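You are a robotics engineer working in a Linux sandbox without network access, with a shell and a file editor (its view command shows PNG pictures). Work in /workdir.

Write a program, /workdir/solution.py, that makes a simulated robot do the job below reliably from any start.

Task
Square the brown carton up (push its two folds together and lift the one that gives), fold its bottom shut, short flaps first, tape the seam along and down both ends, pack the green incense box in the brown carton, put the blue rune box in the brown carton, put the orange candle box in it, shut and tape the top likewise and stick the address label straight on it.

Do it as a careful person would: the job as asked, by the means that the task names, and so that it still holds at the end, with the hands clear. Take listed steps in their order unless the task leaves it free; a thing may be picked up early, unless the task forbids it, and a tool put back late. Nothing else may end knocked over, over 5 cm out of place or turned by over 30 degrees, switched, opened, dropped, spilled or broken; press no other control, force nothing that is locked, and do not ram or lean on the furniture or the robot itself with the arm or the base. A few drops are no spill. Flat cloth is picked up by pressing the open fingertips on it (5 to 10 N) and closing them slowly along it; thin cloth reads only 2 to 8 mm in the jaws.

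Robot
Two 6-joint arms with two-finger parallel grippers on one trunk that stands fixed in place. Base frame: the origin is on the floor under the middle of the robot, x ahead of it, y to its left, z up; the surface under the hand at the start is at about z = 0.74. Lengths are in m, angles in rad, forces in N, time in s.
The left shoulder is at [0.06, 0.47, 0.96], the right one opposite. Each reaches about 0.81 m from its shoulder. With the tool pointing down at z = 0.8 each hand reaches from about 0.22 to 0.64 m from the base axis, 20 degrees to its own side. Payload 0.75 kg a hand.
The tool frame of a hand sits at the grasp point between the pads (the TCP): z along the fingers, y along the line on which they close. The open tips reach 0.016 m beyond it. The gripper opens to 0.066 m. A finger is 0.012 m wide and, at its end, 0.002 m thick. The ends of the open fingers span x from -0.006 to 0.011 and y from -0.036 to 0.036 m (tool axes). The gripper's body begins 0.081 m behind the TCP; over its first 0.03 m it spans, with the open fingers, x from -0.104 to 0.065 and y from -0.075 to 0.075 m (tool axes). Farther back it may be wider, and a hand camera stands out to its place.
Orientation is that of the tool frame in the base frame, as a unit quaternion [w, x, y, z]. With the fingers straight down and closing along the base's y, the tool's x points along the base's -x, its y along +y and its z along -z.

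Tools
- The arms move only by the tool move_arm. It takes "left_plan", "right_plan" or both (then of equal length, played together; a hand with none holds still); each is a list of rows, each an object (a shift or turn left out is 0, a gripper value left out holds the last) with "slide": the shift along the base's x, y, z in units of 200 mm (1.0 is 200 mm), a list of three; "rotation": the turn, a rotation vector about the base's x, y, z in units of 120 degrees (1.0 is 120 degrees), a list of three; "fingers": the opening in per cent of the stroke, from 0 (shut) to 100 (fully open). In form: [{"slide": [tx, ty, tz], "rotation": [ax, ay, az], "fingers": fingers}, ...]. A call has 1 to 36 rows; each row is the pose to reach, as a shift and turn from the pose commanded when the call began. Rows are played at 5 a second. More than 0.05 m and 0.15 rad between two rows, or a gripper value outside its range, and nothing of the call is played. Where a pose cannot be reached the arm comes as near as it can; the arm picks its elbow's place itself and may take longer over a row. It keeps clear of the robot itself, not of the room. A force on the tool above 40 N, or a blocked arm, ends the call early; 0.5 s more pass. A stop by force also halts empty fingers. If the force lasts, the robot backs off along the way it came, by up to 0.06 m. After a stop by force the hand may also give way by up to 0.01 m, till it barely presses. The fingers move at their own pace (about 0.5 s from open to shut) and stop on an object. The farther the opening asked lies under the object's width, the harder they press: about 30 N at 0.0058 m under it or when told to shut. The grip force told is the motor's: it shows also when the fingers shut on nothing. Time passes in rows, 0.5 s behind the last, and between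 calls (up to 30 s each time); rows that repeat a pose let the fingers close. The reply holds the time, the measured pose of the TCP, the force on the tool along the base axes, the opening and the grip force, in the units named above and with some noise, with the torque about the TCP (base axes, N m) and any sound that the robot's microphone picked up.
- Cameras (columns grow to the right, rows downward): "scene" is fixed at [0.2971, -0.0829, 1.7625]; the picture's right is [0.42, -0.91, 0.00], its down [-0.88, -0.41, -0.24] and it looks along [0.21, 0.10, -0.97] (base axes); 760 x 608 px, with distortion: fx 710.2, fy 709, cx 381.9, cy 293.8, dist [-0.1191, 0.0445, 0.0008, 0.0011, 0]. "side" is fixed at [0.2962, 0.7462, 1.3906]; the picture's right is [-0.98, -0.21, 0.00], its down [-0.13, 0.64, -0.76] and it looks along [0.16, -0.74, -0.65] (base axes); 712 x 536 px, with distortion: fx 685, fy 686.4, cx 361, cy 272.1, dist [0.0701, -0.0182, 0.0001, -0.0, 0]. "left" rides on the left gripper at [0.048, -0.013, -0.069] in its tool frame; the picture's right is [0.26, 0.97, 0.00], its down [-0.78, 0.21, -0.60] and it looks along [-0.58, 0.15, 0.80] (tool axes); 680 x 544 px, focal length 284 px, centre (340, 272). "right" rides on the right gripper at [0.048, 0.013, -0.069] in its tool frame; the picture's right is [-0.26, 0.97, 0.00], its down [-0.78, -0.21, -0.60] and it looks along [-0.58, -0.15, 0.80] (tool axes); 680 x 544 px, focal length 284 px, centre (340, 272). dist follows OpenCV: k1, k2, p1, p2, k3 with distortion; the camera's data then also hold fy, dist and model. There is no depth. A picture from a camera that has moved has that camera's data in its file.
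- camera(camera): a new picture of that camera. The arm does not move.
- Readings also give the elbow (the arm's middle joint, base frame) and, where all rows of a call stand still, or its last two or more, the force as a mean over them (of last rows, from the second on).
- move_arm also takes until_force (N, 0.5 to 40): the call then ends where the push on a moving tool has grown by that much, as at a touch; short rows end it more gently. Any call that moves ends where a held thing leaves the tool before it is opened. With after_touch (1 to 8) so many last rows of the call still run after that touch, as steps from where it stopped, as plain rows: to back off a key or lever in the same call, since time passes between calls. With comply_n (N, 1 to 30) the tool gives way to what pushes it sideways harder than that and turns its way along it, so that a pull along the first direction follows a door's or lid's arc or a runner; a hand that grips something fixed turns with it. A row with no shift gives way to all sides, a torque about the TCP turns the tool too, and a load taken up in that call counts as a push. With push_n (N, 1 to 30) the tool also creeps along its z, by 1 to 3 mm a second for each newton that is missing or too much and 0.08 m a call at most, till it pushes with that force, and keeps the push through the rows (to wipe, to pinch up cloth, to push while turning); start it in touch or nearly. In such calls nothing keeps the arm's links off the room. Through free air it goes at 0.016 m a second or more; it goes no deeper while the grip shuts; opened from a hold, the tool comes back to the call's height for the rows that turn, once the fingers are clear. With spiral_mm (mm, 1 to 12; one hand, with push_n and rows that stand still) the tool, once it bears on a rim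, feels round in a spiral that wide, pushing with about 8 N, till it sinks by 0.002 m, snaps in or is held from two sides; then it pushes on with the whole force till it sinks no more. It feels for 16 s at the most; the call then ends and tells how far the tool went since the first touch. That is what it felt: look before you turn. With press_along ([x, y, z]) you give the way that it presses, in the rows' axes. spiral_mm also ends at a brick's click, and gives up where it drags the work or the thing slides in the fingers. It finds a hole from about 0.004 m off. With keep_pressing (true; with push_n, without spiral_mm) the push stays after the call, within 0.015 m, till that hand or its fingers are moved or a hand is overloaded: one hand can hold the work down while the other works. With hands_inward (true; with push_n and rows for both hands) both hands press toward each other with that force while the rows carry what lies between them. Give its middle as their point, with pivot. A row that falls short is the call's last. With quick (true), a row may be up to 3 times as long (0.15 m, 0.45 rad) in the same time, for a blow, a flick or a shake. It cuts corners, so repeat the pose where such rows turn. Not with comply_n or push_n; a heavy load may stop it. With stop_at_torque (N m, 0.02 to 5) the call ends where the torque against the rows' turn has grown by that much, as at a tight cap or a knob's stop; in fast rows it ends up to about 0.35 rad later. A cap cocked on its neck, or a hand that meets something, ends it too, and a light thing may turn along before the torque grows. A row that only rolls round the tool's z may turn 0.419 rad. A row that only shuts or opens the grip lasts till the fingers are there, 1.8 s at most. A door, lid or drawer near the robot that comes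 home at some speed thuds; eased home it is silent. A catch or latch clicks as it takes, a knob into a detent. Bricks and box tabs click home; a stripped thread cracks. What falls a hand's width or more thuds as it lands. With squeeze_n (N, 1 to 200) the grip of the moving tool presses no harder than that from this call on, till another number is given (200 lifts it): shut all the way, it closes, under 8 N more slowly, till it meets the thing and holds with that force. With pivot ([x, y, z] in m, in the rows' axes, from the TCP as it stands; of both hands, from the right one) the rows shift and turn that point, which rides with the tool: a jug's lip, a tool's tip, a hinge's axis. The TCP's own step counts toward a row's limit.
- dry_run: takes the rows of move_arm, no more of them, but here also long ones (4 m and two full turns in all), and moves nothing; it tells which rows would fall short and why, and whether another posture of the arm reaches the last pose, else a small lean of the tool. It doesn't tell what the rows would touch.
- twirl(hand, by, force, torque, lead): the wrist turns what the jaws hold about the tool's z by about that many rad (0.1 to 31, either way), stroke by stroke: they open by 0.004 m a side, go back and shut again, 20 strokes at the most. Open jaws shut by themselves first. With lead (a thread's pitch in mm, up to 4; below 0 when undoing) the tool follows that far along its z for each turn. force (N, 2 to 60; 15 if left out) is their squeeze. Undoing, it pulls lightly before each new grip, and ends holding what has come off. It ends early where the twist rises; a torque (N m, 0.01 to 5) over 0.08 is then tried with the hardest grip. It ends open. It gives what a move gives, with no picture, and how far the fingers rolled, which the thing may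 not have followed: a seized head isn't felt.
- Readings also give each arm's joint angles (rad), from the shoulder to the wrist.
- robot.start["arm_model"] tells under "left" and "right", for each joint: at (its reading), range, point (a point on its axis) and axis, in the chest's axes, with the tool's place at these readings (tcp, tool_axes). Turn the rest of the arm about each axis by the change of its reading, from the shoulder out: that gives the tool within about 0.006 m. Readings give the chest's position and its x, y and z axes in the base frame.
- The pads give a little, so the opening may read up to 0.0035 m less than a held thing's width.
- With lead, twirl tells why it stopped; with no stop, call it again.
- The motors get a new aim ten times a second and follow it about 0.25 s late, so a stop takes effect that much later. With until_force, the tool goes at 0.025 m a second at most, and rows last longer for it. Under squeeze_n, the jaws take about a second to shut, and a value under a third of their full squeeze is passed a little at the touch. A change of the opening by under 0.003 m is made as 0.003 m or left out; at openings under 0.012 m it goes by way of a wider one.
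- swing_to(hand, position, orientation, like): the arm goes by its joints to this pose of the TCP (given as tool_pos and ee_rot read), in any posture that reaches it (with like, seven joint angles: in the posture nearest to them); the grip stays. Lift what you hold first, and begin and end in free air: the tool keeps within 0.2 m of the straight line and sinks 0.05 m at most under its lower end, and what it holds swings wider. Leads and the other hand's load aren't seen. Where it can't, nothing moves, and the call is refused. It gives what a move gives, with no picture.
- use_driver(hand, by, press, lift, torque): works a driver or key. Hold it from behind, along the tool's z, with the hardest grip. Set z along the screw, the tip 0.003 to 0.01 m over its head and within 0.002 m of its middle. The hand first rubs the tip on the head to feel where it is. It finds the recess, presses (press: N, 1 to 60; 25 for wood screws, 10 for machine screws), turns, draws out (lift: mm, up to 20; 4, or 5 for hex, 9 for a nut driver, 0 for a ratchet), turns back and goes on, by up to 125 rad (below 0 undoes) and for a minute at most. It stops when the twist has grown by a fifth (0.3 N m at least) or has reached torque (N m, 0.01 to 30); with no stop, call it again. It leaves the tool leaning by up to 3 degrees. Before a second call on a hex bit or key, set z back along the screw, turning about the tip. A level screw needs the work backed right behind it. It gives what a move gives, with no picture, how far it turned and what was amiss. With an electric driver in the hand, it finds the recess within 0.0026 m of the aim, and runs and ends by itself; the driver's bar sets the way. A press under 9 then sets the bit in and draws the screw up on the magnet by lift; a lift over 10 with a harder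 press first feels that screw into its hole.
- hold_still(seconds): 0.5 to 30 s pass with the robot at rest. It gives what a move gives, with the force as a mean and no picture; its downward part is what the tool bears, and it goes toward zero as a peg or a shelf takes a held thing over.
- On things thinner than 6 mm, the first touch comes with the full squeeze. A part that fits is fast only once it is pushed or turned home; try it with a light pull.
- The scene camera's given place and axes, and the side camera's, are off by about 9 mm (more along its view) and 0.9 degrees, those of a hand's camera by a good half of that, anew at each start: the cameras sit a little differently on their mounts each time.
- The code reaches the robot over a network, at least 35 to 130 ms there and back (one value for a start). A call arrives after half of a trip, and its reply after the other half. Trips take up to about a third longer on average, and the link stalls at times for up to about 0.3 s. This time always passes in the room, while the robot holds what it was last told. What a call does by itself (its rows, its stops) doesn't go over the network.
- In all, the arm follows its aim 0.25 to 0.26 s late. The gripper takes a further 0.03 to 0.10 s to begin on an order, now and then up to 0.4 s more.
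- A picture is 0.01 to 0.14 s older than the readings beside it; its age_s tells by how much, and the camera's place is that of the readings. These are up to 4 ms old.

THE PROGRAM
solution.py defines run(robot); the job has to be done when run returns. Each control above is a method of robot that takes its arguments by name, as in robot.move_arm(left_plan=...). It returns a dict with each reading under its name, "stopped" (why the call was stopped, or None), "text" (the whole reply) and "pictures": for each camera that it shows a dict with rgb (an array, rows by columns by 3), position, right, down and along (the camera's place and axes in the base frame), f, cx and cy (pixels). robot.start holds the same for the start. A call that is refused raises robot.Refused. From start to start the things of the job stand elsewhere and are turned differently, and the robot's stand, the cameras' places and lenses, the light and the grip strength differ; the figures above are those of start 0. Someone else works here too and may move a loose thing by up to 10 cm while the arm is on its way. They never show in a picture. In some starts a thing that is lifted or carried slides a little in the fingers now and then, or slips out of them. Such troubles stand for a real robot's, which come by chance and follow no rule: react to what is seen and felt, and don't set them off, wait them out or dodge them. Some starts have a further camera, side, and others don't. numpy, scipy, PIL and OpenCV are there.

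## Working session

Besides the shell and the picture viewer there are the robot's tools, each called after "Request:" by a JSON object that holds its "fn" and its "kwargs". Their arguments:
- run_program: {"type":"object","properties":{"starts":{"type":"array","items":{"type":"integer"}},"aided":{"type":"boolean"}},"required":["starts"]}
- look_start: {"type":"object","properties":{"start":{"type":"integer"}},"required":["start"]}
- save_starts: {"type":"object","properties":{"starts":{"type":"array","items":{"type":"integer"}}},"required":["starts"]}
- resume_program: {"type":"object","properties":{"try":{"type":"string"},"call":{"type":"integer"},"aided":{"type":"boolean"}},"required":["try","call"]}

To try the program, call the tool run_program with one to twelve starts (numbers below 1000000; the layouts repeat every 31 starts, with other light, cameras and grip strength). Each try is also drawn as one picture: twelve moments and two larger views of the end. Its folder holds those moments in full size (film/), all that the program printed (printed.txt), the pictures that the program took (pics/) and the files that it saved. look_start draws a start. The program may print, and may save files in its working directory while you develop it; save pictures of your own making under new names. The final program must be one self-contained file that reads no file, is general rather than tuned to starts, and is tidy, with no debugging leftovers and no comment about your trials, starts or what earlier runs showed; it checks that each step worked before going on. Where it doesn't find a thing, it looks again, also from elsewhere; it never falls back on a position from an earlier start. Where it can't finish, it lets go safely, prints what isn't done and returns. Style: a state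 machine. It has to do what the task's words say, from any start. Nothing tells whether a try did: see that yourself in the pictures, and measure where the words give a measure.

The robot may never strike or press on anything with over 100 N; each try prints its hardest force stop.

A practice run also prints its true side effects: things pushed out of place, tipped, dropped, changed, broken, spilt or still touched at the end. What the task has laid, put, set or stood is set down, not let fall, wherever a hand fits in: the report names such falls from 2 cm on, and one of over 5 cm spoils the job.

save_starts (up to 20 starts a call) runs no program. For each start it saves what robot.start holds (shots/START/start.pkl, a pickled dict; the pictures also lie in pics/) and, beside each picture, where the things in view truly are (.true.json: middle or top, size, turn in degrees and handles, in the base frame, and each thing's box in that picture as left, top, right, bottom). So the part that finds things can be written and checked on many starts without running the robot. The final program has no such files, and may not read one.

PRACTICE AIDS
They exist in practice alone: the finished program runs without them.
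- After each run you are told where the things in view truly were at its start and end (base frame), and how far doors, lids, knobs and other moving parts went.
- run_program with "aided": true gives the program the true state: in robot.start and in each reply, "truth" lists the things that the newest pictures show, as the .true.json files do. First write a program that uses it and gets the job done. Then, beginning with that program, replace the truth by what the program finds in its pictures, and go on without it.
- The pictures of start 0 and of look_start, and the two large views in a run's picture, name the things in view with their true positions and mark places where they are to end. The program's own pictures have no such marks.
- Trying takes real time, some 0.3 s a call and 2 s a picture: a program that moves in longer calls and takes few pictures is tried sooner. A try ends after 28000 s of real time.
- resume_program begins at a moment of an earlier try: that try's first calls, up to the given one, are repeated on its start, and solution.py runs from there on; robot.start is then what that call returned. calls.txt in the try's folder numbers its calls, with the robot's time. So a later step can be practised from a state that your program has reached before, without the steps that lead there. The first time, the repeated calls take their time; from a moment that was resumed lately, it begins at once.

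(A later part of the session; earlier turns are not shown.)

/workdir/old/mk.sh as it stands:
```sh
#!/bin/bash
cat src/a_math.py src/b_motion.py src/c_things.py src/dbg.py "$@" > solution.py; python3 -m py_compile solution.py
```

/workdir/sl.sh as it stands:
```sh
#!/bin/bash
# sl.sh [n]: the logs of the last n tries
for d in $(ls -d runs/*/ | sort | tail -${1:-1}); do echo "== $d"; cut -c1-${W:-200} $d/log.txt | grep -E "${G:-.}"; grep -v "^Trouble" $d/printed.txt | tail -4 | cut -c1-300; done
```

```bash
cd /workdir; ./sl.sh 1 | awk '/^         F/{printf " %s\n",$0; next}{printf "\n%s",$0}' | tr -s ' \n'
```

```text
== runs/081_start46/
 lower car(2,4,-51)-56 w21.8 read(-139,-1,-40) off(-2,0,4) 
 touch car(2,4,-51)-56 w21.8 read(-122,1,-50) off(-2,1,3) rip
 stick car(1,4,-51)-56 w21.8 read(-122,1,-48) off(-5,0,3) 
 climb car(2,4,-51)-56 w22.4 read(-119,3,-11) off(-8,0,-7) rip
 crest car(2,4,-51)-56 w22.5 read(-119,2,2) off(-11,-1,-8) rip
 rise car(2,4,-51)-56 w22.2 read(-118,0,-8) off(-5,-2,6) rip, rip
 land car(1,4,-51)-56 w21.8 read(-98,0,12) off(3,-2,3) snap, rip
 begin car(1,4,-51)-56 w21.8 read(-13,0,13) off(5,-0,3) rip, rip
 [0. 0. 0.] car(7,3,-51)-56 w21.8 read(-15,0,12) off(4,0,3) F [-0.1 1.2 1. ] aimz (12) L (1,-3,-2)
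 [ 0. 0. -10.] car(7,3,-51)-56 w21.8 read(-16,-1,11) off(4,1,4) rip F [-0. 1.7 -7.7] aimz (12) L (1,-3,-2)
 [ 0. 0. -10.] car(7,3,-51)-56 w21.8 read(-7,-3,11) off(5,4,4) rip F [ 1.2 -0.5 -11.7] aimz (9) L (1,-3,-2)
 [ 0. 0. -10.] car(7,3,-51)-56 w21.8 read(6,-3,11) off(5,4,1) rip F [ 2.7 -8.6 -14.7] aimz (7) L (1,-3,-2)
 [ 0. 0. -9.] car(7,3,-51)-56 w21.8 read(21,-4,11) off(4,6,3) F [ 0.9 0.8 -10.8] aimz (7) L (1,-3,-2)
 [ 0. 0. -9.] car(7,3,-51)-56 w21.8 read(36,-3,11) off(3,7,2) rip F [ 1. -1.1 -11.5] aimz (9) L (1,-3,-2)
 [ 0. 0. -9.] car(7,3,-51)-56 w21.8 read(48,-0,11) off(3,8,5) rip F [ 2.5 -6.1 -10. ] aimz (12) L (1,-3,-2)
 [ 0. 0. -9.] car(7,3,-51)-56 w21.8 read(63,-2,10) off(1,7,5) F [ 2.1 -4.1 -9.1] aimz (10) L (1,-3,-2)
 [ 0. 0. -8.] car(7,3,-51)-56 w22.1 read(78,-1,8) off(0,7,8) rip F [ 0.9 0. -8.3] aimz (10) L (1,-3,-2)
 [ 0. 0. -8.] car(7,3,-51)-56 w22.2 read(94,-0,7) off(-2,7,9) rip F [ 1.5 -2.7 -7.8] aimz (10) L (1,-3,-2)
 [ 0. 0. -8.] car(7,3,-51)-56 w22.2 read(110,1,7) off(-0,7,10) rip F [ 1.6 -2.9 -6.6] aimz (12) L (1,-3,-2)
 [ 0. 0. -3.] car(7,3,-51)-56 w21.8 read(123,2,6) off(5,4,1) F [ 0.9 -3.8 -3.4] aimz (12) L (1,-3,-2)
 [0. 0. 0.] car(7,3,-51)-56 w21.8 read(134,-1,15) off(6,6,-0) F [ 0.3 -0.8 -1.7] aimz (12) L (1,-3,-2)
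 [0. 0. 0.] car(7,3,-51)-56 w21.8 read(139,-0,-4) off(5,5,-3) F [ 0.4 -0.9 -1.6] aimz (-6) L (1,-3,-2)
 meet car(7,3,-51)-56 w21.8 read(128,2,-1) off(6,6,-5) rip
 descend car(7,3,-51)-56 w22.0 read(126,-2,-14) off(5,9,-11) rip
 end car(7,3,-51)-56 w22.4 read(125,-2,-38) off(5,8,-14) rip
 cut car(7,3,-51)-56 w23.1 read(172,0,70) off(22,4,-8) snap
[[(160, 5), (45,), (0.02, 135, 58)]]
202 TAPE rg0.79/14(-3,3,-5) cf0.79 FLAWED M (456,-68,866) h124 86 90 90 90 90 | T d(6,-4,0) dh-0.4 tilt0 88 90 90 90 90 / 0 -0 0 0
calls 259 cpu 3
```

```bash
cd /workdir && ls && wc -l p/*.py && cat mk.sh res.sh sl.sh
```

```text
__pycache__
an1.py
an10.py
an11.py
an12.py
an2.py
an3.py
an4.py
an5.py
an6.py
an7.py
an8.py
an9.py
ck.py
core.py
crop.py
ed.py
ex
last.sh
lib.py
mk.sh
mosaic.py
off.py
old
p
par.sh
pics
rd.py
res.sh
runs
sent.py
shots
show.sh
sl.sh
solution.py
src
start0
t1.py
t10.py
t11.py
t12.py
t13.py
t14.py
t15.py
t16.py
t17.py
t18.py
t19.py
t2.py
t20.py
t21.py
t22.py
t23.py
t3.py
t4.py
t5.py
t6.py
t7.py
t8.py
t8b.py
t9.py
v
   239 p/a_math.py
   210 p/b_things.py
   293 p/c_sight.py
   243 p/d_motion.py
   125 p/e_plan.py
   275 p/f_cell.py
   411 p/g_carton.py
   295 p/h_tape.py
   122 p/i_pack.py
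   141 p/j_job.py
   107 p/z_dbg.py
  2461 total
#!/bin/bash
cat p/[a-y]_*.py p/z_dbg.py "$@" > solution.py; python3 -m py_compile solution.py
#!/bin/bash
# res.sh RUN CALL [python lines]: build a solution that goes on from a checkpoint
f=$(ls runs/$1*/ck_$(printf %04d $2)_*.pkl | head -1); echo $f
python3 -c "
import sys,zlib,base64; print('RESUME =',repr(base64.b64encode(zlib.compress(open('$f','rb').read())).decode()))" > v/res.py
shift; shift; for l in "$@"; do if [ -f "$l" ]; then cat "$l"; else echo "$l"; fi; done >> v/res.py
./mk.sh v/res.py
#!/bin/bash
# sl.sh [n]: the logs of the last n tries
for d in $(ls -d runs/*/ | sort | tail -${1:-1}); do echo "== $d"; cut -c1-${W:-200} $d/log.txt | grep -E "${G:-.}"; grep -v "^Trouble" $d/printed.txt | tail -4 | cut -c1-300; done
```

```bash
cd /workdir && cat p/a_math.py p/b_things.py
```

```text
"""Erect a carton, tape it, pack three boxes, shut it and label it, with two soft arms."""

import itertools
import math
from collections import Counter
from enum import Enum
from functools import partial

import cv2
import numpy as np
from scipy.spatial.transform import Rotation

X, Y, Z = np.eye(3)
rad, deg = math.radians, math.degrees


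class Trouble(Exception):
    """A step did not turn out as it should."""


class NoWay(Trouble):
    """No way was found to do a step; nothing has moved."""


# ------------------------------------------------------------------ geometry

def vec(*numbers):
    return np.array(numbers, float)


def norm(v):
    return float(np.linalg.norm(v))


def unit(v):
    return v / np.maximum(np.linalg.norm(v, axis=-1, keepdims=True), 1e-12)


def wrap(angle, period=2 * math.pi):
    return (angle + period / 2) % period - period / 2


def ramp(start, end, step):
    """Values from start (left out) to end, at most a step apart."""
    return np.linspace(start, end, max(1, math.ceil(abs(end - start) / step)) + 1)[1:]


def rv(v):
    """Rotation matrix of a rotation vector."""
    return cv2.Rodrigues(np.array(v, float))[0]


def lg(R):
    """Rotation vector of a rotation matrix."""
    w = vec(R[2, 1] - R[1, 2], R[0, 2] - R[2, 0], R[1, 0] - R[0, 1]) / 2
    s, c = norm(w), (R[0, 0] + R[1, 1] + R[2, 2] - 1) / 2
    if c < -0.9:
        return Rotation.from_matrix(R).as_rotvec()
    return w if s < 1e-9 else w * (math.atan2(s, c) / s)


def spin(axis, angle):
    """Rotation matrix, or matrices, about a coordinate axis."""
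    i, j, R = (axis + 1) % 3, (axis + 2) % 3, np.zeros(np.shape(angle) + (3, 3))
    c, s = np.cos(angle), np.sin(angle)
    R[..., axis, axis], R[..., i, i], R[..., j, j], R[..., j, i], R[..., i, j] = 1, c, c, s, -s
    return R


def Rx(angle):
    return spin(0, angle)


def Ry(angle):
    return spin(1, angle)


def Rz(angle):
    return spin(2, angle)


def from_quat(q):
    return Rotation.from_quat(np.roll(q, -1)).as_matrix()


def to_quat(R):
    return np.roll(Rotation.from_matrix(R).as_quat(), 1).tolist()


class Pose:
    """A rigid frame; `@` chains frames or maps points."""

    def __init__(self, p=(0, 0, 0), R=None):
        self.p = np.array(p, float)
        self.R = np.eye(3) if R is None else R

    def __matmul__(self, other):
        if isinstance(other, Pose):
            return Pose(self.p + self.R @ other.p, self.R @ other.R)
        return np.asarray(other, float) @ self.R.T + self.p

    def inv(self):
        return Pose(-self.R.T @ self.p, self.R.T)

    def moved(self, shift):
        return Pose(self.p + shift, self.R)

    def backed(self, distance):
        return self.moved(-self.R[:, 2] * distance)

    def toward(self, other, t):
        return Pose(self.p + (other.p - self.p) * t, rv(lg(other.R @ self.R.T) * t) @ self.R)

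    def gap(self, other):
        return norm(other.p - self.p), norm(lg(other.R @ self.R.T))

    @property
    def yaw(self):
        return math.atan2(self.R[1, 0], self.R[0, 0])


def flat_pose(x, y, yaw, z=0.0):
    return Pose((x, y, z), Rz(yaw))


def aim(heading, lean, roll=0.0):
    """Tool axes (angles in degrees): fingers down, leant so that they point towards the heading."""
    return Rz(rad(heading)) @ Ry(rad(180 - lean)) @ Rz(rad(roll))


class Guess:
    """Numbers to be estimated: what is expected, how far off that may be (0: fixed) and the best value so far."""

    def __init__(self, expected, spread):
        self.expected, self.spread = np.array(expected, float), np.array(spread, float)
        self.value = self.expected.copy()

    @property
    def pose(self):
        return Pose(self.value[:3], rv(self.value[3:]))


# ------------------------------------------------------------------ arm model

UPPER_ARM, FOREARM, HAND_LENGTH, ELBOW_BEND = 0.30594, 0.3, 0.1997, 0.1974
LIMITS = np.array([[-3.054, 3.054], [-1.815, 1.2217], [0.035, 3.107],
                   [-3.054, 3.054], [-1.8326, 2.199], [-3.054, 3.054]])
RANGE = np.array([[-1.2, 1.75], [-0.7, 1.19], [0.47, 2.9],          # the part of the limits that plans may use
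                  [-3.0, 3.0], [-1.79, 2.15], [-3.0, 3.0]])
STRAIGHT_WRIST = 0.2                                                # tool paths keep the wrist bent by more than this
STIFFNESS = vec(78, 340, 320, 48, 110, 25)
STROKE = 0.066
TIP, FORE_CORNER, REAR_CORNER = vec(0.003, 0, 0.016), vec(-0.003, 0, 0.016), vec(0.0095, 0, 0.016)

# The hand as balls (x, y, z, radius; tool frame). A finger's y counts from its pad.
FINGER_BALLS = np.array([(x, r, z, r) for z, r, across in (
    (13.5, 2.5, (-1, 7)), (5, 3.5, (-3.5, 9)), (-5, 5, (-6, 10)), (-17, 7.5, (-8, 11)), (-33, 10.5, (-11, 12)),
    (-52, 14, (-14, 14)), (-72, 15, (-8, 8))) for x in across]) / 1000
HAND_BALLS = np.array([(0, y, -97, 18) for y in (-60, -30, 0, 30, 60)] + [
    (53, 0, -83, 17), (32, 0, -97, 12), (-82, 0, -118, 28), (-45, 0, -118, 18), (0, 0, -125, 32), (0, 0, -162, 31),
    (0, 0, -200, 37)]) / 1000
FINGERTIPS = 20         # so many of an arm's first balls make up the fingers' free ends


class Limb:
    """The geometry of the left arm (side 1) or the right one (side -1)."""

    def __init__(self, side):
        self.side, self.mounting = side, Guess(np.zeros(3), (0.004, 0.0025, 0.0025))

    @property
    def shoulder(self):
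        return vec(0.06, 0.47 * self.side, 0.96) + self.mounting.value

    def chain(self, q):
        """For one posture or many: the tool's pose, the elbow, the wrist and the joints' axes."""
        m = -self.side
        R = Rz(m * q[..., 0]) @ Ry(q[..., 1] + ELBOW_BEND)
        elbow, pitch = self.shoulder + R[..., 2] * UPPER_ARM, R[..., 1]
        R = R @ Ry(q[..., 2] - ELBOW_BEND)
        wrist, fore = elbow + R[..., 2] * FOREARM, R[..., 2]
        R = R @ Rz(m * q[..., 3])
        nod = R[..., 1]
        R = R @ Ry(q[..., 4]) @ Rz(m * q[..., 5])
        return Pose(wrist + R[..., 2] * HAND_LENGTH, R), elbow, wrist, (m * Z, pitch, pitch, m * fore, nod, m * R[..., 2])

    def fk(self, q):
        return self.chain(q)[0]

    def jacobian(self, q):
        tool, elbow, wrist, axes = self.chain(q)
        points = np.array([self.shoulder] * 2 + [elbow] + [wrist] * 3)
        return tool, np.vstack([np.cross(axes, tool.p - points).T, np.transpose(axes)])

    def ik(self, poses, bend):
        """Postures for these poses with the wrist bent one way (1) or the other (-1); too far gives a straight elbow."""
        m, R = -self.side, np.array([pose.R for pose in poses])
        w = np.array([pose.p for pose in poses]) - R[..., 2] * HAND_LENGTH - self.shoulder
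        c = ((w * w).sum(-1) - UPPER_ARM ** 2 - FOREARM ** 2) / (2 * UPPER_ARM * FOREARM)
        waist, elbow = np.arctan2(w[:, 1], w[:, 0]), np.arccos(np.clip(c, -1, 1))
        lift = (np.arctan2(np.hypot(w[:, 0], w[:, 1]), w[:, 2])
                - np.arctan2(FOREARM * np.sin(elbow), UPPER_ARM + FOREARM * np.cos(elbow)))
        M = bend * np.swapaxes(Rz(waist) @ Ry(lift + elbow), 1, 2) @ R
        return np.column_stack([m * waist, lift - ELBOW_BEND, elbow + ELBOW_BEND - np.maximum(c - 1, 0),
                                m * np.arctan2(M[:, 1, 2], M[:, 0, 2]), bend * np.arccos(np.clip(bend * M[:, 2, 2], -1, 1)),
                                m * np.arctan2(M[:, 2, 1], -M[:, 2, 0])])

    def sag_and_friction(self, q):
        """How far a joint's command has to lead its reading: against gravity, and against friction."""
        tool, elbow, wrist, axes = self.chain(q)
        base, along = self.shoulder, tool.R[:, 2]
        links = [(0.8, base + (elbow - base) * 0.7), (0.32, elbow + (wrist - elbow) * 0.35),
                 (0.41, elbow + (wrist - elbow) * 0.8), (0.1, wrist + along * 0.04),
                 (0.55, wrist + along * 0.1 - tool.R[:, 0] * 0.01)]
        torque, mass, moment = np.zeros(6), 0.0, np.zeros(3)
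        for j, pivot in zip(range(5, 0, -1), (wrist, wrist, wrist, elbow, base)):
            mass, moment = mass + links[j - 1][0], moment + links[j - 1][0] * links[j - 1][1]
            lever = moment - mass * pivot
            torque[j] = 9.81 * (lever[0] * axes[j][1] - lever[1] * axes[j][0])
        sag = vec(0, -1.85, 0.9, 0, -1.0, 0) - vec(0, 2.85, 2.9, 16, 7, 0) * torque
        return sag * 1e-3, vec(4.9, 4.0 + 1.2 * abs(torque[1]), 8.5, 4.3, 3.2, 7.5) * 1e-3

    def cover(self, postures, opening, held=None):
        """Middles (posture, ball, 3) and radii of the balls that cover the arm and what it holds."""
        fingers = [(FINGER_BALLS + vec(0, opening / 2, 0, 0)) * vec(1, side, 1, 1) for side in (1, -1)]
        own = np.vstack([np.stack(fingers, 1).reshape(-1, 4), HAND_BALLS] + ([] if held is None else [held]))
        tool, elbow, wrist, _ = self.chain(postures)
        links = [wrist + (elbow - wrist) * t for t in np.linspace(0.15, 1, 7)]
        links += [elbow + (self.shoulder - elbow) * t for t in (0.2, 0.4, 0.6)]
        middles = np.concatenate([tool.p[:, None] + own[:, :3] @ np.swapaxes(tool.R, 1, 2), np.stack(links, 1)], 1)
        return middles, np.r_[own[:, 3], 0.04, 0.04, 0.034, 0.03, 0.03, 0.035, 0.05, 0.05, 0.05, 0.05]


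def ease(postures):
    """How far a run of postures stays from what an arm cannot do (rad); below 0 it cannot follow it."""
    if len(postures) > 1 and np.abs(np.diff(postures, axis=0)).max() > 2.5:
        return -1.0
    return float(min((postures - RANGE[:, 0]).min(), (RANGE[:, 1] - postures).min(),
                     np.abs(postures[:, 4]).min() - STRAIGHT_WRIST))


# ------------------------------------------------------------------ things

TABLE, TRAY = 0.74, 0.749
LENGTH, WIDTH, HEIGHT, BOARD, FLAP = 0.22, 0.15, 0.101, 0.0035, 0.075
HALF_LENGTH, HALF_WIDTH = LENGTH / 2 + BOARD, WIDTH / 2 + BOARD
HINGE = {"left": 0.0472, "right": 0.0472, "near": 0.0513, "far": 0.0513}
ON_FLAPS, ON_BOTTOM = HINGE["near"] + FLAP, HINGE["near"] + BOARD / 2
BOXES = {"green incense box": ("green", (0.15, 0.036, 0.026)), "blue rune box": ("blue", (0.085, 0.052, 0.032)),
         "orange candle box": ("orange", (0.055, 0.055, 0.05))}
LABEL_LENGTH, LABEL_WIDTH, FEEDER_TOP = 0.114, 0.076, 0.824
ROLLER = 0.0125
ROUGHLY, CLOSELY = (0.03, 0.03, 0, 0, 0, 0.3), (0.004, 0.004, 0, 0, 0, 0.04)       # spreads of a pose on a level top


class Solid:
    """A box shape, or a drum about its z: the pose of its middle, its size and its colour."""

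    def __init__(self, pose, size, colour=None, drum=False):
        self.pose = pose if isinstance(pose, Pose) else Pose(pose)
        self.half, self.colour, self.drum = np.asarray(size, float) / 2, colour, drum

    def placed(self, frame):
        return Solid(frame @ self.pose, self.half * 2, self.colour, self.drum)

    def distance(self, points):
        """Signed distance of points from its surface."""
        local = (points - self.pose.p) @ self.pose.R
        d = np.abs(local) - self.half
        if self.drum:
            d[..., 0], d[..., 1] = np.hypot(local[..., 0], local[..., 1]) - self.half[0], -1
        return np.linalg.norm(np.maximum(d, 0), axis=-1) + np.minimum(d.max(axis=-1), 0)

    def corners(self):
        if self.drum:
            return self.pose @ self.edges(0.02)[0]
        return self.pose @ (self.half * np.array(list(itertools.product((-1, 1), repeat=3))))

    def edges(self, step):
        """Points along its edges and the edges' directions, in its own frame."""
        if self.drum:
            angle = ramp(0, 2 * math.pi, min(0.6, step / self.half[0]))
            rim = Rz(np.tile(angle, 2))
            return rim[..., 0] * self.half[0] + np.repeat([Z, -Z], len(angle), 0) * self.half[2], rim[..., 1]
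        points, directions = [], []
        for axis in np.flatnonzero(self.half > step / 2):
            along, n = np.eye(3)[axis], round(2 * self.half[axis] / step)
            run = ((np.arange(n) + 0.5) / n * 2 - 1)[:, None] * along
            points += [(run + np.insert(signs, axis, 0)) * self.half for signs in itertools.product((-1, 1), repeat=2)]
            directions += [np.tile(along, (4 * n, 1))]
        return np.vstack(points), np.vstack(directions)

    def hit(self, eye, rays):
        """How far along each ray from the eye it is met (inf if not), and its normal there."""
        o, d = (eye - self.pose.p) @ self.pose.R, rays @ self.pose.R + 1e-12
        near, far = (-self.half * np.sign(d) - o) / d, (self.half * np.sign(d) - o) / d
        if self.drum:
            a, b = (d[:, :2] ** 2).sum(1), d[:, :2] @ o[:2]
            root = b * b - a * (o[:2] @ o[:2] - self.half[0] ** 2)
            root = np.sign(root) * np.sqrt(np.abs(root))
            near[:, :2], far[:, :2] = ((-b - root) / a)[:, None], ((-b + root) / a)[:, None]
        depth = near.max(1)
        return np.where((depth < far.min(1)) & (depth > 0), depth, np.inf), self.pose.R.T[near.argmax(1)]

    def balls(self):
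        """Rows (x, y, z, radius) of balls that roughly fill it."""
        radius = max(self.half.min(), 0.006)
        grid = [np.linspace(-1, 1, math.ceil(h / radius * 1.3)) * (h - radius) if h > radius else [0] for h in self.half]
        middles = self.pose @ np.array(list(itertools.product(*grid)))
        middles = middles[self.distance(middles) < -0.7 * self.half.min()]
        return np.column_stack([middles, np.full(len(middles), radius)])


class Thing:
    """Solids that move as one. Its pose is a base, a correction that is being estimated, and how it rests."""

    def __init__(self, name, parts, rest=Pose(), symmetry=2 * math.pi, weight=0.0, balance=(0, 0, 0)):
        self.name, self.parts, self.rest, self.symmetry = name, parts, rest, symmetry
        self.weight, self.balance = weight, balance
        self.base = self.shift = None
        self.put(Pose())

    def put(self, base, spread=ROUGHLY):
        self.base, self.shift = base, Guess(np.zeros(6), spread)

    @property
    def ground(self):
        return self.base @ self.shift.pose

    @property
    def pose(self):
        return self.ground @ self.rest

    def solids(self):
        pose = self.pose
        return [part.placed(pose) for part in self.shape()]

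    @property
    def centre(self):
        return np.mean([solid.pose.p for solid in self.solids()], axis=0)

    def balls(self, pose):
        return np.vstack([part.placed(pose).balls() for part in self.parts])

    def shape(self):
        return self.parts

    def guesses(self):
        return [self.shift]


class Carton(Thing):
    """The carton about the middle of its walls: x along it to the left, y to the near wall, z to the end in work.

    Its form is the angle between its walls, then how far each flap of that end is folded (degrees).
    """

    FLAPS = tuple(HINGE)

    def __init__(self):
        super().__init__("brown carton", [])
        self.form, self.bottom_shut = Guess((2, 0, 0, 0, 0), np.zeros(5)), False
        self.contents = {}              # boxes, with their poses on the frame of its top
        self.lay()

    def lay(self):
        self.rest, self.lying = Pose(Z * (TABLE + HALF_WIDTH), Rx(-math.pi / 2)), True

    def stand(self):
        self.rest, self.lying = Pose(Z * (TABLE + self.foot)), False

    def expect(self, **angles):
        """Set angles, by the name of a flap or as skew, each as (value, spread); the others stay as they are."""
        form = Guess(self.form.value, np.zeros(5))
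        for name, (value, spread) in angles.items():
            i = (("skew",) + self.FLAPS).index(name)
            form.expected[i], form.value[i], form.spread[i] = value, value, spread
        self.form = form

    @property
    def foot(self):
        return ON_BOTTOM if self.bottom_shut else ON_FLAPS

    @property
    def skew(self):
        return self.form.value[0]

    def flap(self, name):
        return self.form.value[1 + self.FLAPS.index(name)]

    @property
    def middle(self):
        return self.pose @ Pose(-X * WIDTH / 2 * math.cos(rad(self.skew)))

    @property
    def top(self):
        """The frame at the height of the walls' upper edge."""
        return self.middle @ Pose(Z * HEIGHT / 2)

    def shape(self):
        """The four walls, the four flaps of the end in work, the other four, then what is inside."""
        across = -vec(math.cos(rad(self.skew)), math.sin(rad(self.skew)), 0)
        near = Y * WIDTH / 2
        sides = ((near + (X * LENGTH + across * WIDTH) / 2, across, WIDTH),
                 (near + (across * WIDTH - X * LENGTH) / 2, -across, WIDTH),
                 (near, X, LENGTH), (near + across * WIDTH, -X, LENGTH))
        walls, flaps = [], {1: [], -1: []}
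        for name, (inner, along, width) in zip(self.FLAPS, sides):
            wall = Pose(inner, np.column_stack([along, (-along[1], along[0], 0), Z])) @ Pose(Y * BOARD / 2)
            walls.append(Solid(wall, (width, BOARD, HEIGHT), "card"))
            for end, angle in ((1, self.flap(name)), (-1, 90.0 * self.bottom_shut)):
                plate = wall @ Pose(Z * end * HINGE[name], Rx(end * rad(angle))) @ Pose(Z * end * FLAP / 2)
                flaps[end].append(Solid(plate, (width - 0.004, BOARD, FLAP), "card"))
        inside = [Solid(pose.moved(Z * HEIGHT / 2), box.parts[0].half * 2) for box, pose in self.contents.items()]
        return walls + flaps[1] + flaps[-1] + inside

    def guesses(self):
        return [self.shift, self.form]


def make_box(name):
    colour, size = BOXES[name]
    return Thing(name, [Solid(Pose(), size, colour)], Pose(Z * (TRAY + size[2] / 2)), math.pi, weight=0.8)


def make_gun():
    """The tape gun about its roller: x from the handle to the roller, y to the roll, z up as it lies."""
    return Thing("tape gun", [Solid((-0.229, 0.032, 0), (0.129, 0.02, 0.03), "red"),
                              Solid((-0.105, 0.059, 0), (0.074, 0.074, 0.05), "red", drum=True),
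                              Solid((-0.105, 0.059, 0), (0.107, 0.107, 0.048), "tape", drum=True),
                              Solid((0, 0, 0), (0.025, 0.025, 0.052), "dark", drum=True),
                              Solid((-0.09, 0.02, -0.0275), (0.19, 0.05, 0.003))],
                 Pose(Z * (TRAY + 0.029)), weight=5.9, balance=(-0.12, 0.04, 0))


def make_feeder():
    """The feeder about its label, x from the label's free end inwards."""
    return Thing("label feeder", [Solid(Pose(), (LABEL_LENGTH, LABEL_WIDTH, 0.0006), "white"),
                                  Solid((0.03, 0, -0.0385), (0.109, 0.118, 0.073), "dark")], Pose(Z * FEEDER_TOP))


def make_tray(name, length, width):
    return Thing(name, [Solid(Pose(), (length, width, TRAY - TABLE), "card")], Pose(Z * (TRAY + TABLE) / 2), math.pi)


def make_leaflet():
    """The leaflet about the middle of its foot; it leans towards x."""
    sheet = Pose(R=Ry(rad(30))) @ Pose(Z * 0.15)
    return Thing("leaflet", [Solid(sheet, (0.003, 0.42, 0.3), "white")], Pose(Z * (TABLE + 0.004)))
```

```bash
cd /workdir && cat p/c_sight.py
```

```text
# ------------------------------------------------------------------ sight

# Colours as hue (degrees) with its tolerance and a range of strength, in log ratios against neutral grey.
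COLOURS = {"card": (54, 26, 0.2, 0.75), "tape": (58, 22, 0.62, 2.0), "orange": (57, 18, 0.85, 3.0),
           "red": (8, 22, 0.55, 3.0), "blue": (-112, 35, 0.35, 3.0), "green": (140, 25, 0.62, 3.0)}
SHADES = {"white": (1.26, 9), "grey": (0.65, 1.45), "dark": (-1, 0.76)}        # lightness against the table's


def soft(value, width):
    """0 well below zero, 1 well above."""
    return np.clip(0.5 + value / width, 0, 1)


class Camera:
    """A camera, and what is learnt about how it truly sits on its mount."""

    def __init__(self, name, arm=None):
        self.name, self.arm = name, arm
        scale = 0.55 if arm else 1.0
        self.error = Guess(np.zeros(6), vec(0.006, 0.006, 0.01, 0.011, 0.011, 0.011) * scale)
        self.mount = None


class View:
    """One picture, with the arms' readings at its time."""

    def __init__(self, camera, picture, arms):
        self.camera, self.readings = camera, {arm: (arm.read, arm.width) for arm in arms}
        u, _, v = np.linalg.svd(np.column_stack([picture["right"], picture["down"], picture["along"]]))
        self.mount = Pose(picture["position"], u @ v)
        if camera.arm:
            camera.mount = self.mount = camera.arm.told.fk(camera.arm.read).inv() @ self.mount
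        self.focal, self.centre = vec(picture["f"], picture.get("fy", picture["f"])), vec(picture["cx"], picture["cy"])
        self.dist = picture.get("dist", np.zeros(5))
        self.rgb = cv2.GaussianBlur(np.asarray(picture["rgb"], np.float32), (0, 0), 0.6)
        self.size = vec(self.rgb.shape[1], self.rgb.shape[0])
        self.light = self.rgb.max(axis=2) / 255
        tint = -np.diff(np.log(cv2.GaussianBlur(self.rgb, (0, 0), 0.7) + 4), axis=2)
        greyish = (np.abs(tint - (0.05, 0.13)) < (0.11, 0.22)).all(axis=2) & (self.light > 0.3) & (self.light < 0.95)
        plenty = greyish.sum() > 3000
        tint -= np.median(tint[greyish], axis=0) if plenty else np.float32((0.06, 0.12))
        self.light /= np.percentile(self.light[greyish], 40) if plenty else 0.5
        self.strength, self.hue = cv2.cartToPolar(tint[..., 0].copy(), tint[..., 1].copy(), angleInDegrees=True)
        self.masks = {}

    def guesses(self):
        arm = self.camera.arm
        return [self.camera.error] + ([arm.offsets, arm.mounting] if arm else [])

    @property
    def pose(self):
        arm, pose = self.camera.arm, self.mount @ self.camera.error.pose
        return arm.fk(self.readings[arm][0] + arm.offsets.value) @ pose if arm else pose

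    def mask(self, colour):
        """How well each pixel has that colour, from 0 to 1."""
        if colour not in self.masks:
            if colour in COLOURS:
                hue, tolerance, low, high = COLOURS[colour]
                fits = (soft(tolerance - np.abs(wrap(self.hue - hue, 360)), 12) * soft(self.strength - low, 0.12)
                        * soft(high - self.strength, 0.2) * soft(self.light - 0.34, 0.16))
            else:
                low, high = SHADES[colour]
                fits = (soft(self.light - low, 0.14) * soft(high - self.light, 0.14)
                        * soft((0.4 if colour == "dark" else 0.17) - self.strength, 0.1))
            self.masks[colour] = fits.astype(np.float32)
        return self.masks[colour]

    def project(self, points, pose=None):
        """Pixels of points; what is behind the camera or far to its side lands far outside the picture."""
        pose = pose or self.pose
        local = (points - pose.p) @ pose.R
        xy = local[..., :2] / np.maximum(local[..., 2:], 1e-4)
        x, y, (k1, k2, p1, p2, k3) = xy[..., 0], xy[..., 1], self.dist
        r = np.minimum(x * x + y * y, 1.3 * ((self.size / 2 / self.focal) ** 2).sum())
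        gain = 1 + r * (k1 + r * (k2 + r * k3))
        bent = np.stack([x * gain + 2 * p1 * x * y + p2 * (r + 2 * x * x),
                         y * gain + 2 * p2 * x * y + p1 * (r + 2 * y * y)], -1)
        return np.clip(bent * self.focal + self.centre, -1e4, 1e4)

    def shows(self, points, pose=None):
        """Which points are in the picture and not hidden by the arms."""
        pose = pose or self.pose
        pixels = self.project(points, pose)
        free = ((pixels > 4) & (pixels < self.size - 5)).all(-1)
        rays, reach = unit(points - pose.p), np.linalg.norm(points - pose.p, axis=-1)
        for arm, (read, width) in self.readings.items():
            middles, radii = arm.cover((read + arm.offsets.value)[None], width)
            own = arm is self.camera.arm
            middles = middles[0] - (self.pose @ self.camera.error.pose.inv() if own else pose).p
            room = (middles ** 2).sum(1) - (radii + (0.002 if own else 0.006)) ** 2
            along = rays[free] @ middles[room > 2e-4].T
            free[free] = ((along < np.sqrt(room[room > 2e-4])) | (along > reach[free][:, None])).all(1)
        return free

    @staticmethod
    def sample(image, pixels):
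        return cv2.remap(image, pixels.astype(np.float32), None, cv2.INTER_LINEAR, borderMode=cv2.BORDER_REPLICATE)


class Outline:
    """Points on the edges of a thing that should show in a view, and where the picture has them."""

    def __init__(self, view, thing, others=(), parts=None, step=0.008):
        self.view, self.thing = view, thing
        solids, pose = thing.solids(), view.pose
        parts = [i for i, solid in enumerate(solids) if solid.colour] if parts is None else parts
        edges = [solids[i].edges(step) for i in parts]
        self.part = np.repeat(parts, [len(points) for points, _ in edges])
        self.local = np.vstack([points for points, _ in edges])
        along = np.vstack([directions @ solids[i].pose.R.T for i, (_, directions) in zip(parts, edges)])
        points = self.points(solids)
        solids = solids + list(others)

        def cast(targets):
            hits = [solid.hit(pose.p, unit(targets - pose.p)) for solid in solids]
            first, index = np.argmin([depth for depth, _ in hits], axis=0), np.arange(len(targets))
            return (np.array([depth for depth, _ in hits])[first, index], np.array([n for _, n in hits])[first, index],
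                    first)

        reach = np.linalg.norm(points - pose.p, axis=1)
        seen = view.shows(points, pose) & (cast(points)[0] > reach - 0.0015)
        self.keep(seen)
        points, along, reach = points[seen], along[seen], reach[seen]
        aside = unit(np.cross(points - pose.p, along)) * (reach * 1.2 / view.focal[0])[:, None]
        (depth_a, normal_a, solid_a), (depth_b, normal_b, solid_b) = cast(points + aside), cast(points - aside)
        colours, own = np.array([str(solid.colour) for solid in solids]), len(solids) - len(others)
        mine_a, mine_b = [np.isfinite(depth) & (first < own) & (colours[first] == colours[self.part])
                          for depth, first in ((depth_a, solid_a), (depth_b, solid_b))]
        step_in_depth = np.abs(np.minimum(depth_a, 9) - np.minimum(depth_b, 9)) > 0.012
        real = (mine_a != mine_b) | (mine_a & (step_in_depth | (np.abs((normal_a * normal_b).sum(1)) < 0.9)))
        self.keep(real)
        self.pixels, self.rim = view.project(points[real], pose), (mine_a != mine_b)[real]
        tangent = unit(view.project(points[real] + along[real] * 0.001, pose) - self.pixels)
        self.normal = tangent[:, ::-1] * (1, -1)
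        outward = view.project((points + aside * np.where(mine_a, -1, 1)[:, None])[real], pose) - self.pixels
        self.normal *= np.sign((self.normal * outward).sum(1))[:, None]
        self.colour, self.zoom = colours[self.part], np.maximum(1, view.focal[0] / 950 / reach[real])
        self.offset = self.clarity = np.zeros(len(self.pixels))

    def keep(self, which):
        self.part, self.local = self.part[which], self.local[which]

    def points(self, solids):
        R, p = np.array([solid.pose.R for solid in solids]), np.array([solid.pose.p for solid in solids])
        return (R[self.part] @ self.local[..., None])[..., 0] + p[self.part]

    def match(self, reach):
        """Look across each edge for a step that has the thing's colour on its inner side.

        The reach either way is in pixels or, where the edge is near the camera, in millimetres.
        """
        if not len(self.pixels):
            return self
        reach = reach * self.zoom[:, None]
        steps = np.arange(-math.ceil(reach.max()) - 3, math.ceil(reach.max()) + 4)
        line = self.pixels[:, None] + self.normal[:, None] * steps[:, None]
        side = (self.normal[:, ::-1] * (1, -1))[:, None]
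        profile = sum(View.sample(self.view.rgb, line + side * shift) for shift in (-1.5, 0, 1.5)) / 3
        change = profile[:, 2:] - profile[:, :-2]
        grey = change.mean(axis=2, keepdims=True)
        edge = np.sqrt(grey[..., 0] ** 2 + 2.5 * ((change - grey) ** 2).sum(axis=2))
        member = np.zeros(line.shape[:2])
        for colour in set(self.colour):
            member[self.colour == colour] = View.sample(self.view.mask(colour), line[self.colour == colour])
        inner, outer, here = member[:, :-6], member[:, 6:], edge[:, 2:-2]
        gate = np.where(self.rim[:, None], (0.1 + 0.9 * inner) * (1 - 0.7 * outer), 0.1 + 0.5 * np.maximum(inner, outer))
        peak = (here >= edge[:, 1:-3]) & (here >= edge[:, 3:-1])
        merit = peak * gate * here / (here + 10) * np.exp(-0.5 * (steps[3:-3] / reach) ** 2) * (abs(steps[3:-3]) < reach + 1)
        best, index = merit.argmax(1), np.arange(len(merit))
        before, top, after = (edge[index, best + k] for k in (1, 2, 3))
        self.offset = steps[3:-3][best] + np.clip(0.5 * (after - before) / (2 * top - before - after + 1e-6), -0.5, 0.5)
        self.offset, self.clarity = self.offset / self.zoom, soft(merit[index, best] - 0.14, 0.14)
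        return self

    def misses(self, points):
        return ((self.view.project(points) - self.pixels) * self.normal).sum(1) / self.zoom - self.offset


def solids_of(things, but=None):
    return [solid for thing in things if thing is not but for solid in thing.solids()]


def fit(sought, views, things, reaches, calibrate=False):
    """Adjust the sought things till their edges lie on those in the pictures, looking ever less far for these.

    The other things may hide parts of them. To calibrate is to adjust the arms and cameras along with them.
    """
    guesses = dict.fromkeys(guess for owner in sought + (views if calibrate else []) for guess in owner.guesses())
    sightings = list(itertools.product(views, sought))
    free = [(guess, i) for guess in guesses for i in np.flatnonzero(guess.spread)]
    spread = np.array([guess.spread[i] for guess, i in free])
    for reach in reaches:
        others = {thing: solids_of(things, thing) for thing in sought}
        outlines = [Outline(view, thing, others[thing]).match(reach) for view, thing in sightings]
        outlines = [outline for outline in outlines if len(outline.pixels) > 5]
        sightings = [(outline.view, outline.thing) for outline in outlines]
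        if not outlines:
            return
        trust = np.concatenate([o.clarity * (o.rim | (reach <= 6)) / (1 + len(o.pixels) / 60) for o in outlines])

        points = [outline.points(outline.thing.solids()) for outline in outlines]
        errors, columns = [outline.misses(p) for outline, p in zip(outlines, points)], []
        for guess, i in free:
            guess.value[i] += guess.spread[i] * 1e-3
            moved = {thing: thing.solids() for thing in {o.thing for o in outlines} if guess in thing.guesses()}
            columns.append(np.concatenate([o.misses(o.points(moved[o.thing])) if o.thing in moved else
                                           o.misses(p) if guess in o.view.guesses() else error
                                           for o, p, error in zip(outlines, points, errors)]))
            guess.value[i] -= guess.spread[i] * 1e-3
        error, move = np.concatenate(errors), np.zeros(len(free))
        J = (np.array(columns) - error).T * 1e3
        stray = np.array([guess.value[i] - guess.expected[i] for guess, i in free]) / spread
        for scale in np.geomspace(reach, max(0.7, reach / 5), 6):
            weight = trust / (1 + ((error + J @ move) / scale) ** 2) ** 2 / max(1.0, reach / 3) ** 2
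            move = -np.linalg.solve(J.T @ (J * weight[:, None]) + np.eye(len(free)), J.T @ (weight * error) + stray)
        for (guess, i), change in zip(free, move * spread):
            guess.value[i] += change


def agreement(thing, views, things, parts=None):
    """The share of a thing's rim, as it should show in these views, that the pictures bear out."""
    outlines = [Outline(view, thing, solids_of(things, thing), parts).match(3) for view in views]
    borne_out = sum((outline.clarity * outline.rim * (np.abs(outline.offset) < 3)).sum() for outline in outlines)
    return borne_out / max(sum(outline.rim.sum() for outline in outlines), 20)


def showing(thing, views, things, parts=None):
    """A score for comparing guesses: it grows with each edge point that is found and falls with each that is not."""
    outlines = [Outline(view, thing, solids_of(things, thing), parts).match(5) for view in views]
    return sum(((o.clarity * np.exp(-(o.offset / 6) ** 2) - 0.35) * (0.6 + 0.4 * o.rim)).sum() for o in outlines)


def from_above(view, middle, half, z, cell):
    """The points of a level square, rows along x and columns along y, and their pixels."""
    ticks = np.arange(-round(half / cell), round(half / cell) + 1) * cell
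    points = np.stack(np.broadcast_arrays(middle[0] + ticks[:, None], middle[1] + ticks, z), -1)
    return points, view.project(points)


def table_edge(view, cell=0.005):
    """How far ahead of the robot the grey of the table begins."""
    points, pixels = from_above(view, (0.3, 0), 0.6, TABLE, cell)
    grey, shown = View.sample(view.mask("grey"), pixels), view.shows(points)
    rise = ((grey[4:] - grey[:-4]) * shown[4:] * shown[:-4]).sum(1)
    ahead = points[2:-2, 0, 0]
    return ahead[np.argmax(np.convolve(rise, np.ones(3), "same") * (ahead > 0.17) * (ahead < 0.43))]


def candidates(thing, view, around, reach, yaws, others, edge, count=3, cell=0.004):
    """Ground poses within reach of a point at which the thing's colours best cover those of the picture.

    What other solids cover, or lies off the table's edge, counts neither way.
    """
    solids = [solid.placed(thing.rest) for solid in thing.shape() if solid.colour]
    corners = [solid.corners() for solid in solids]
    pivot = np.vstack(corners).mean(0) * (1, 1, 0)
    level, eye = np.vstack(corners)[:, 2].mean(), view.pose.p
    size = max(np.linalg.norm((points - pivot)[:, :2], axis=1).max() for points in corners) * 1.4 + 0.03
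    points, pixels = from_above(view, around, reach + size, level, cell)
    free = np.ones(view.light.shape, np.uint8)
    for solid in others:
        cv2.fillConvexPoly(free, cv2.convexHull(np.int32(view.project(solid.corners()))), 0)
    on_table = points[..., 0] + (points[..., 0] - eye[0]) * (level - TABLE) / (eye[2] - level) > edge
    shown = view.shows(points) * on_table * View.sample(free, pixels)
    side, colours = 2 * round(size / cell) + 1, [solid.colour for solid in solids]
    maps = {colour: (shown * (2 * View.sample(view.mask(colour), pixels) - 1)).astype(np.float32) for colour in colours}
    scores = []
    for yaw in yaws:
        stamp = np.zeros((side, side), np.uint8)
        for k in np.argsort([points[:, 2].max() for points in corners]):
            placed = (corners[k] - pivot) @ Rz(yaw).T + (around[0], around[1], 0)
            cast = eye + (placed - eye) * ((level - eye[2]) / (placed[:, 2:] - eye[2]))
            hull = cv2.convexHull(np.int32(((cast[:, :2] - around[:2]) / cell + side // 2)[:, ::-1] * 8))
            cv2.fillConvexPoly(stamp, hull, list(maps).index(colours[k]) + 1, shift=3)
        ring = (cv2.dilate(stamp, np.ones((7, 7), np.uint8)) > 0) & (stamp == 0)
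        score = 0
        for k, image in enumerate(maps.values()):
            inside = stamp == k + 1
            kernel = (inside - 0.5 * ring * inside.sum() / ring.sum()) / np.count_nonzero(stamp)
            score = score + cv2.matchTemplate(image, kernel.astype(np.float32), cv2.TM_CCORR) / 1.5
        scores.append(score)
    scores, found = np.array(scores), []
    offsets = (np.arange(scores.shape[1]) - scores.shape[1] // 2) * cell
    for _ in range(count):
        k, i, j = np.unravel_index(scores.argmax(), scores.shape)
        ground = flat_pose(around[0] + offsets[i], around[1] + offsets[j], yaws[k]) @ Pose(-pivot)
        found.append((float(scores[k, i, j]), ground))
        alike = np.abs(wrap(np.asarray(yaws) - yaws[k], thing.symmetry)) < 0.4
        scores[alike, max(0, i - 8):i + 9, max(0, j - 8):j + 9] = -9
    return found
```

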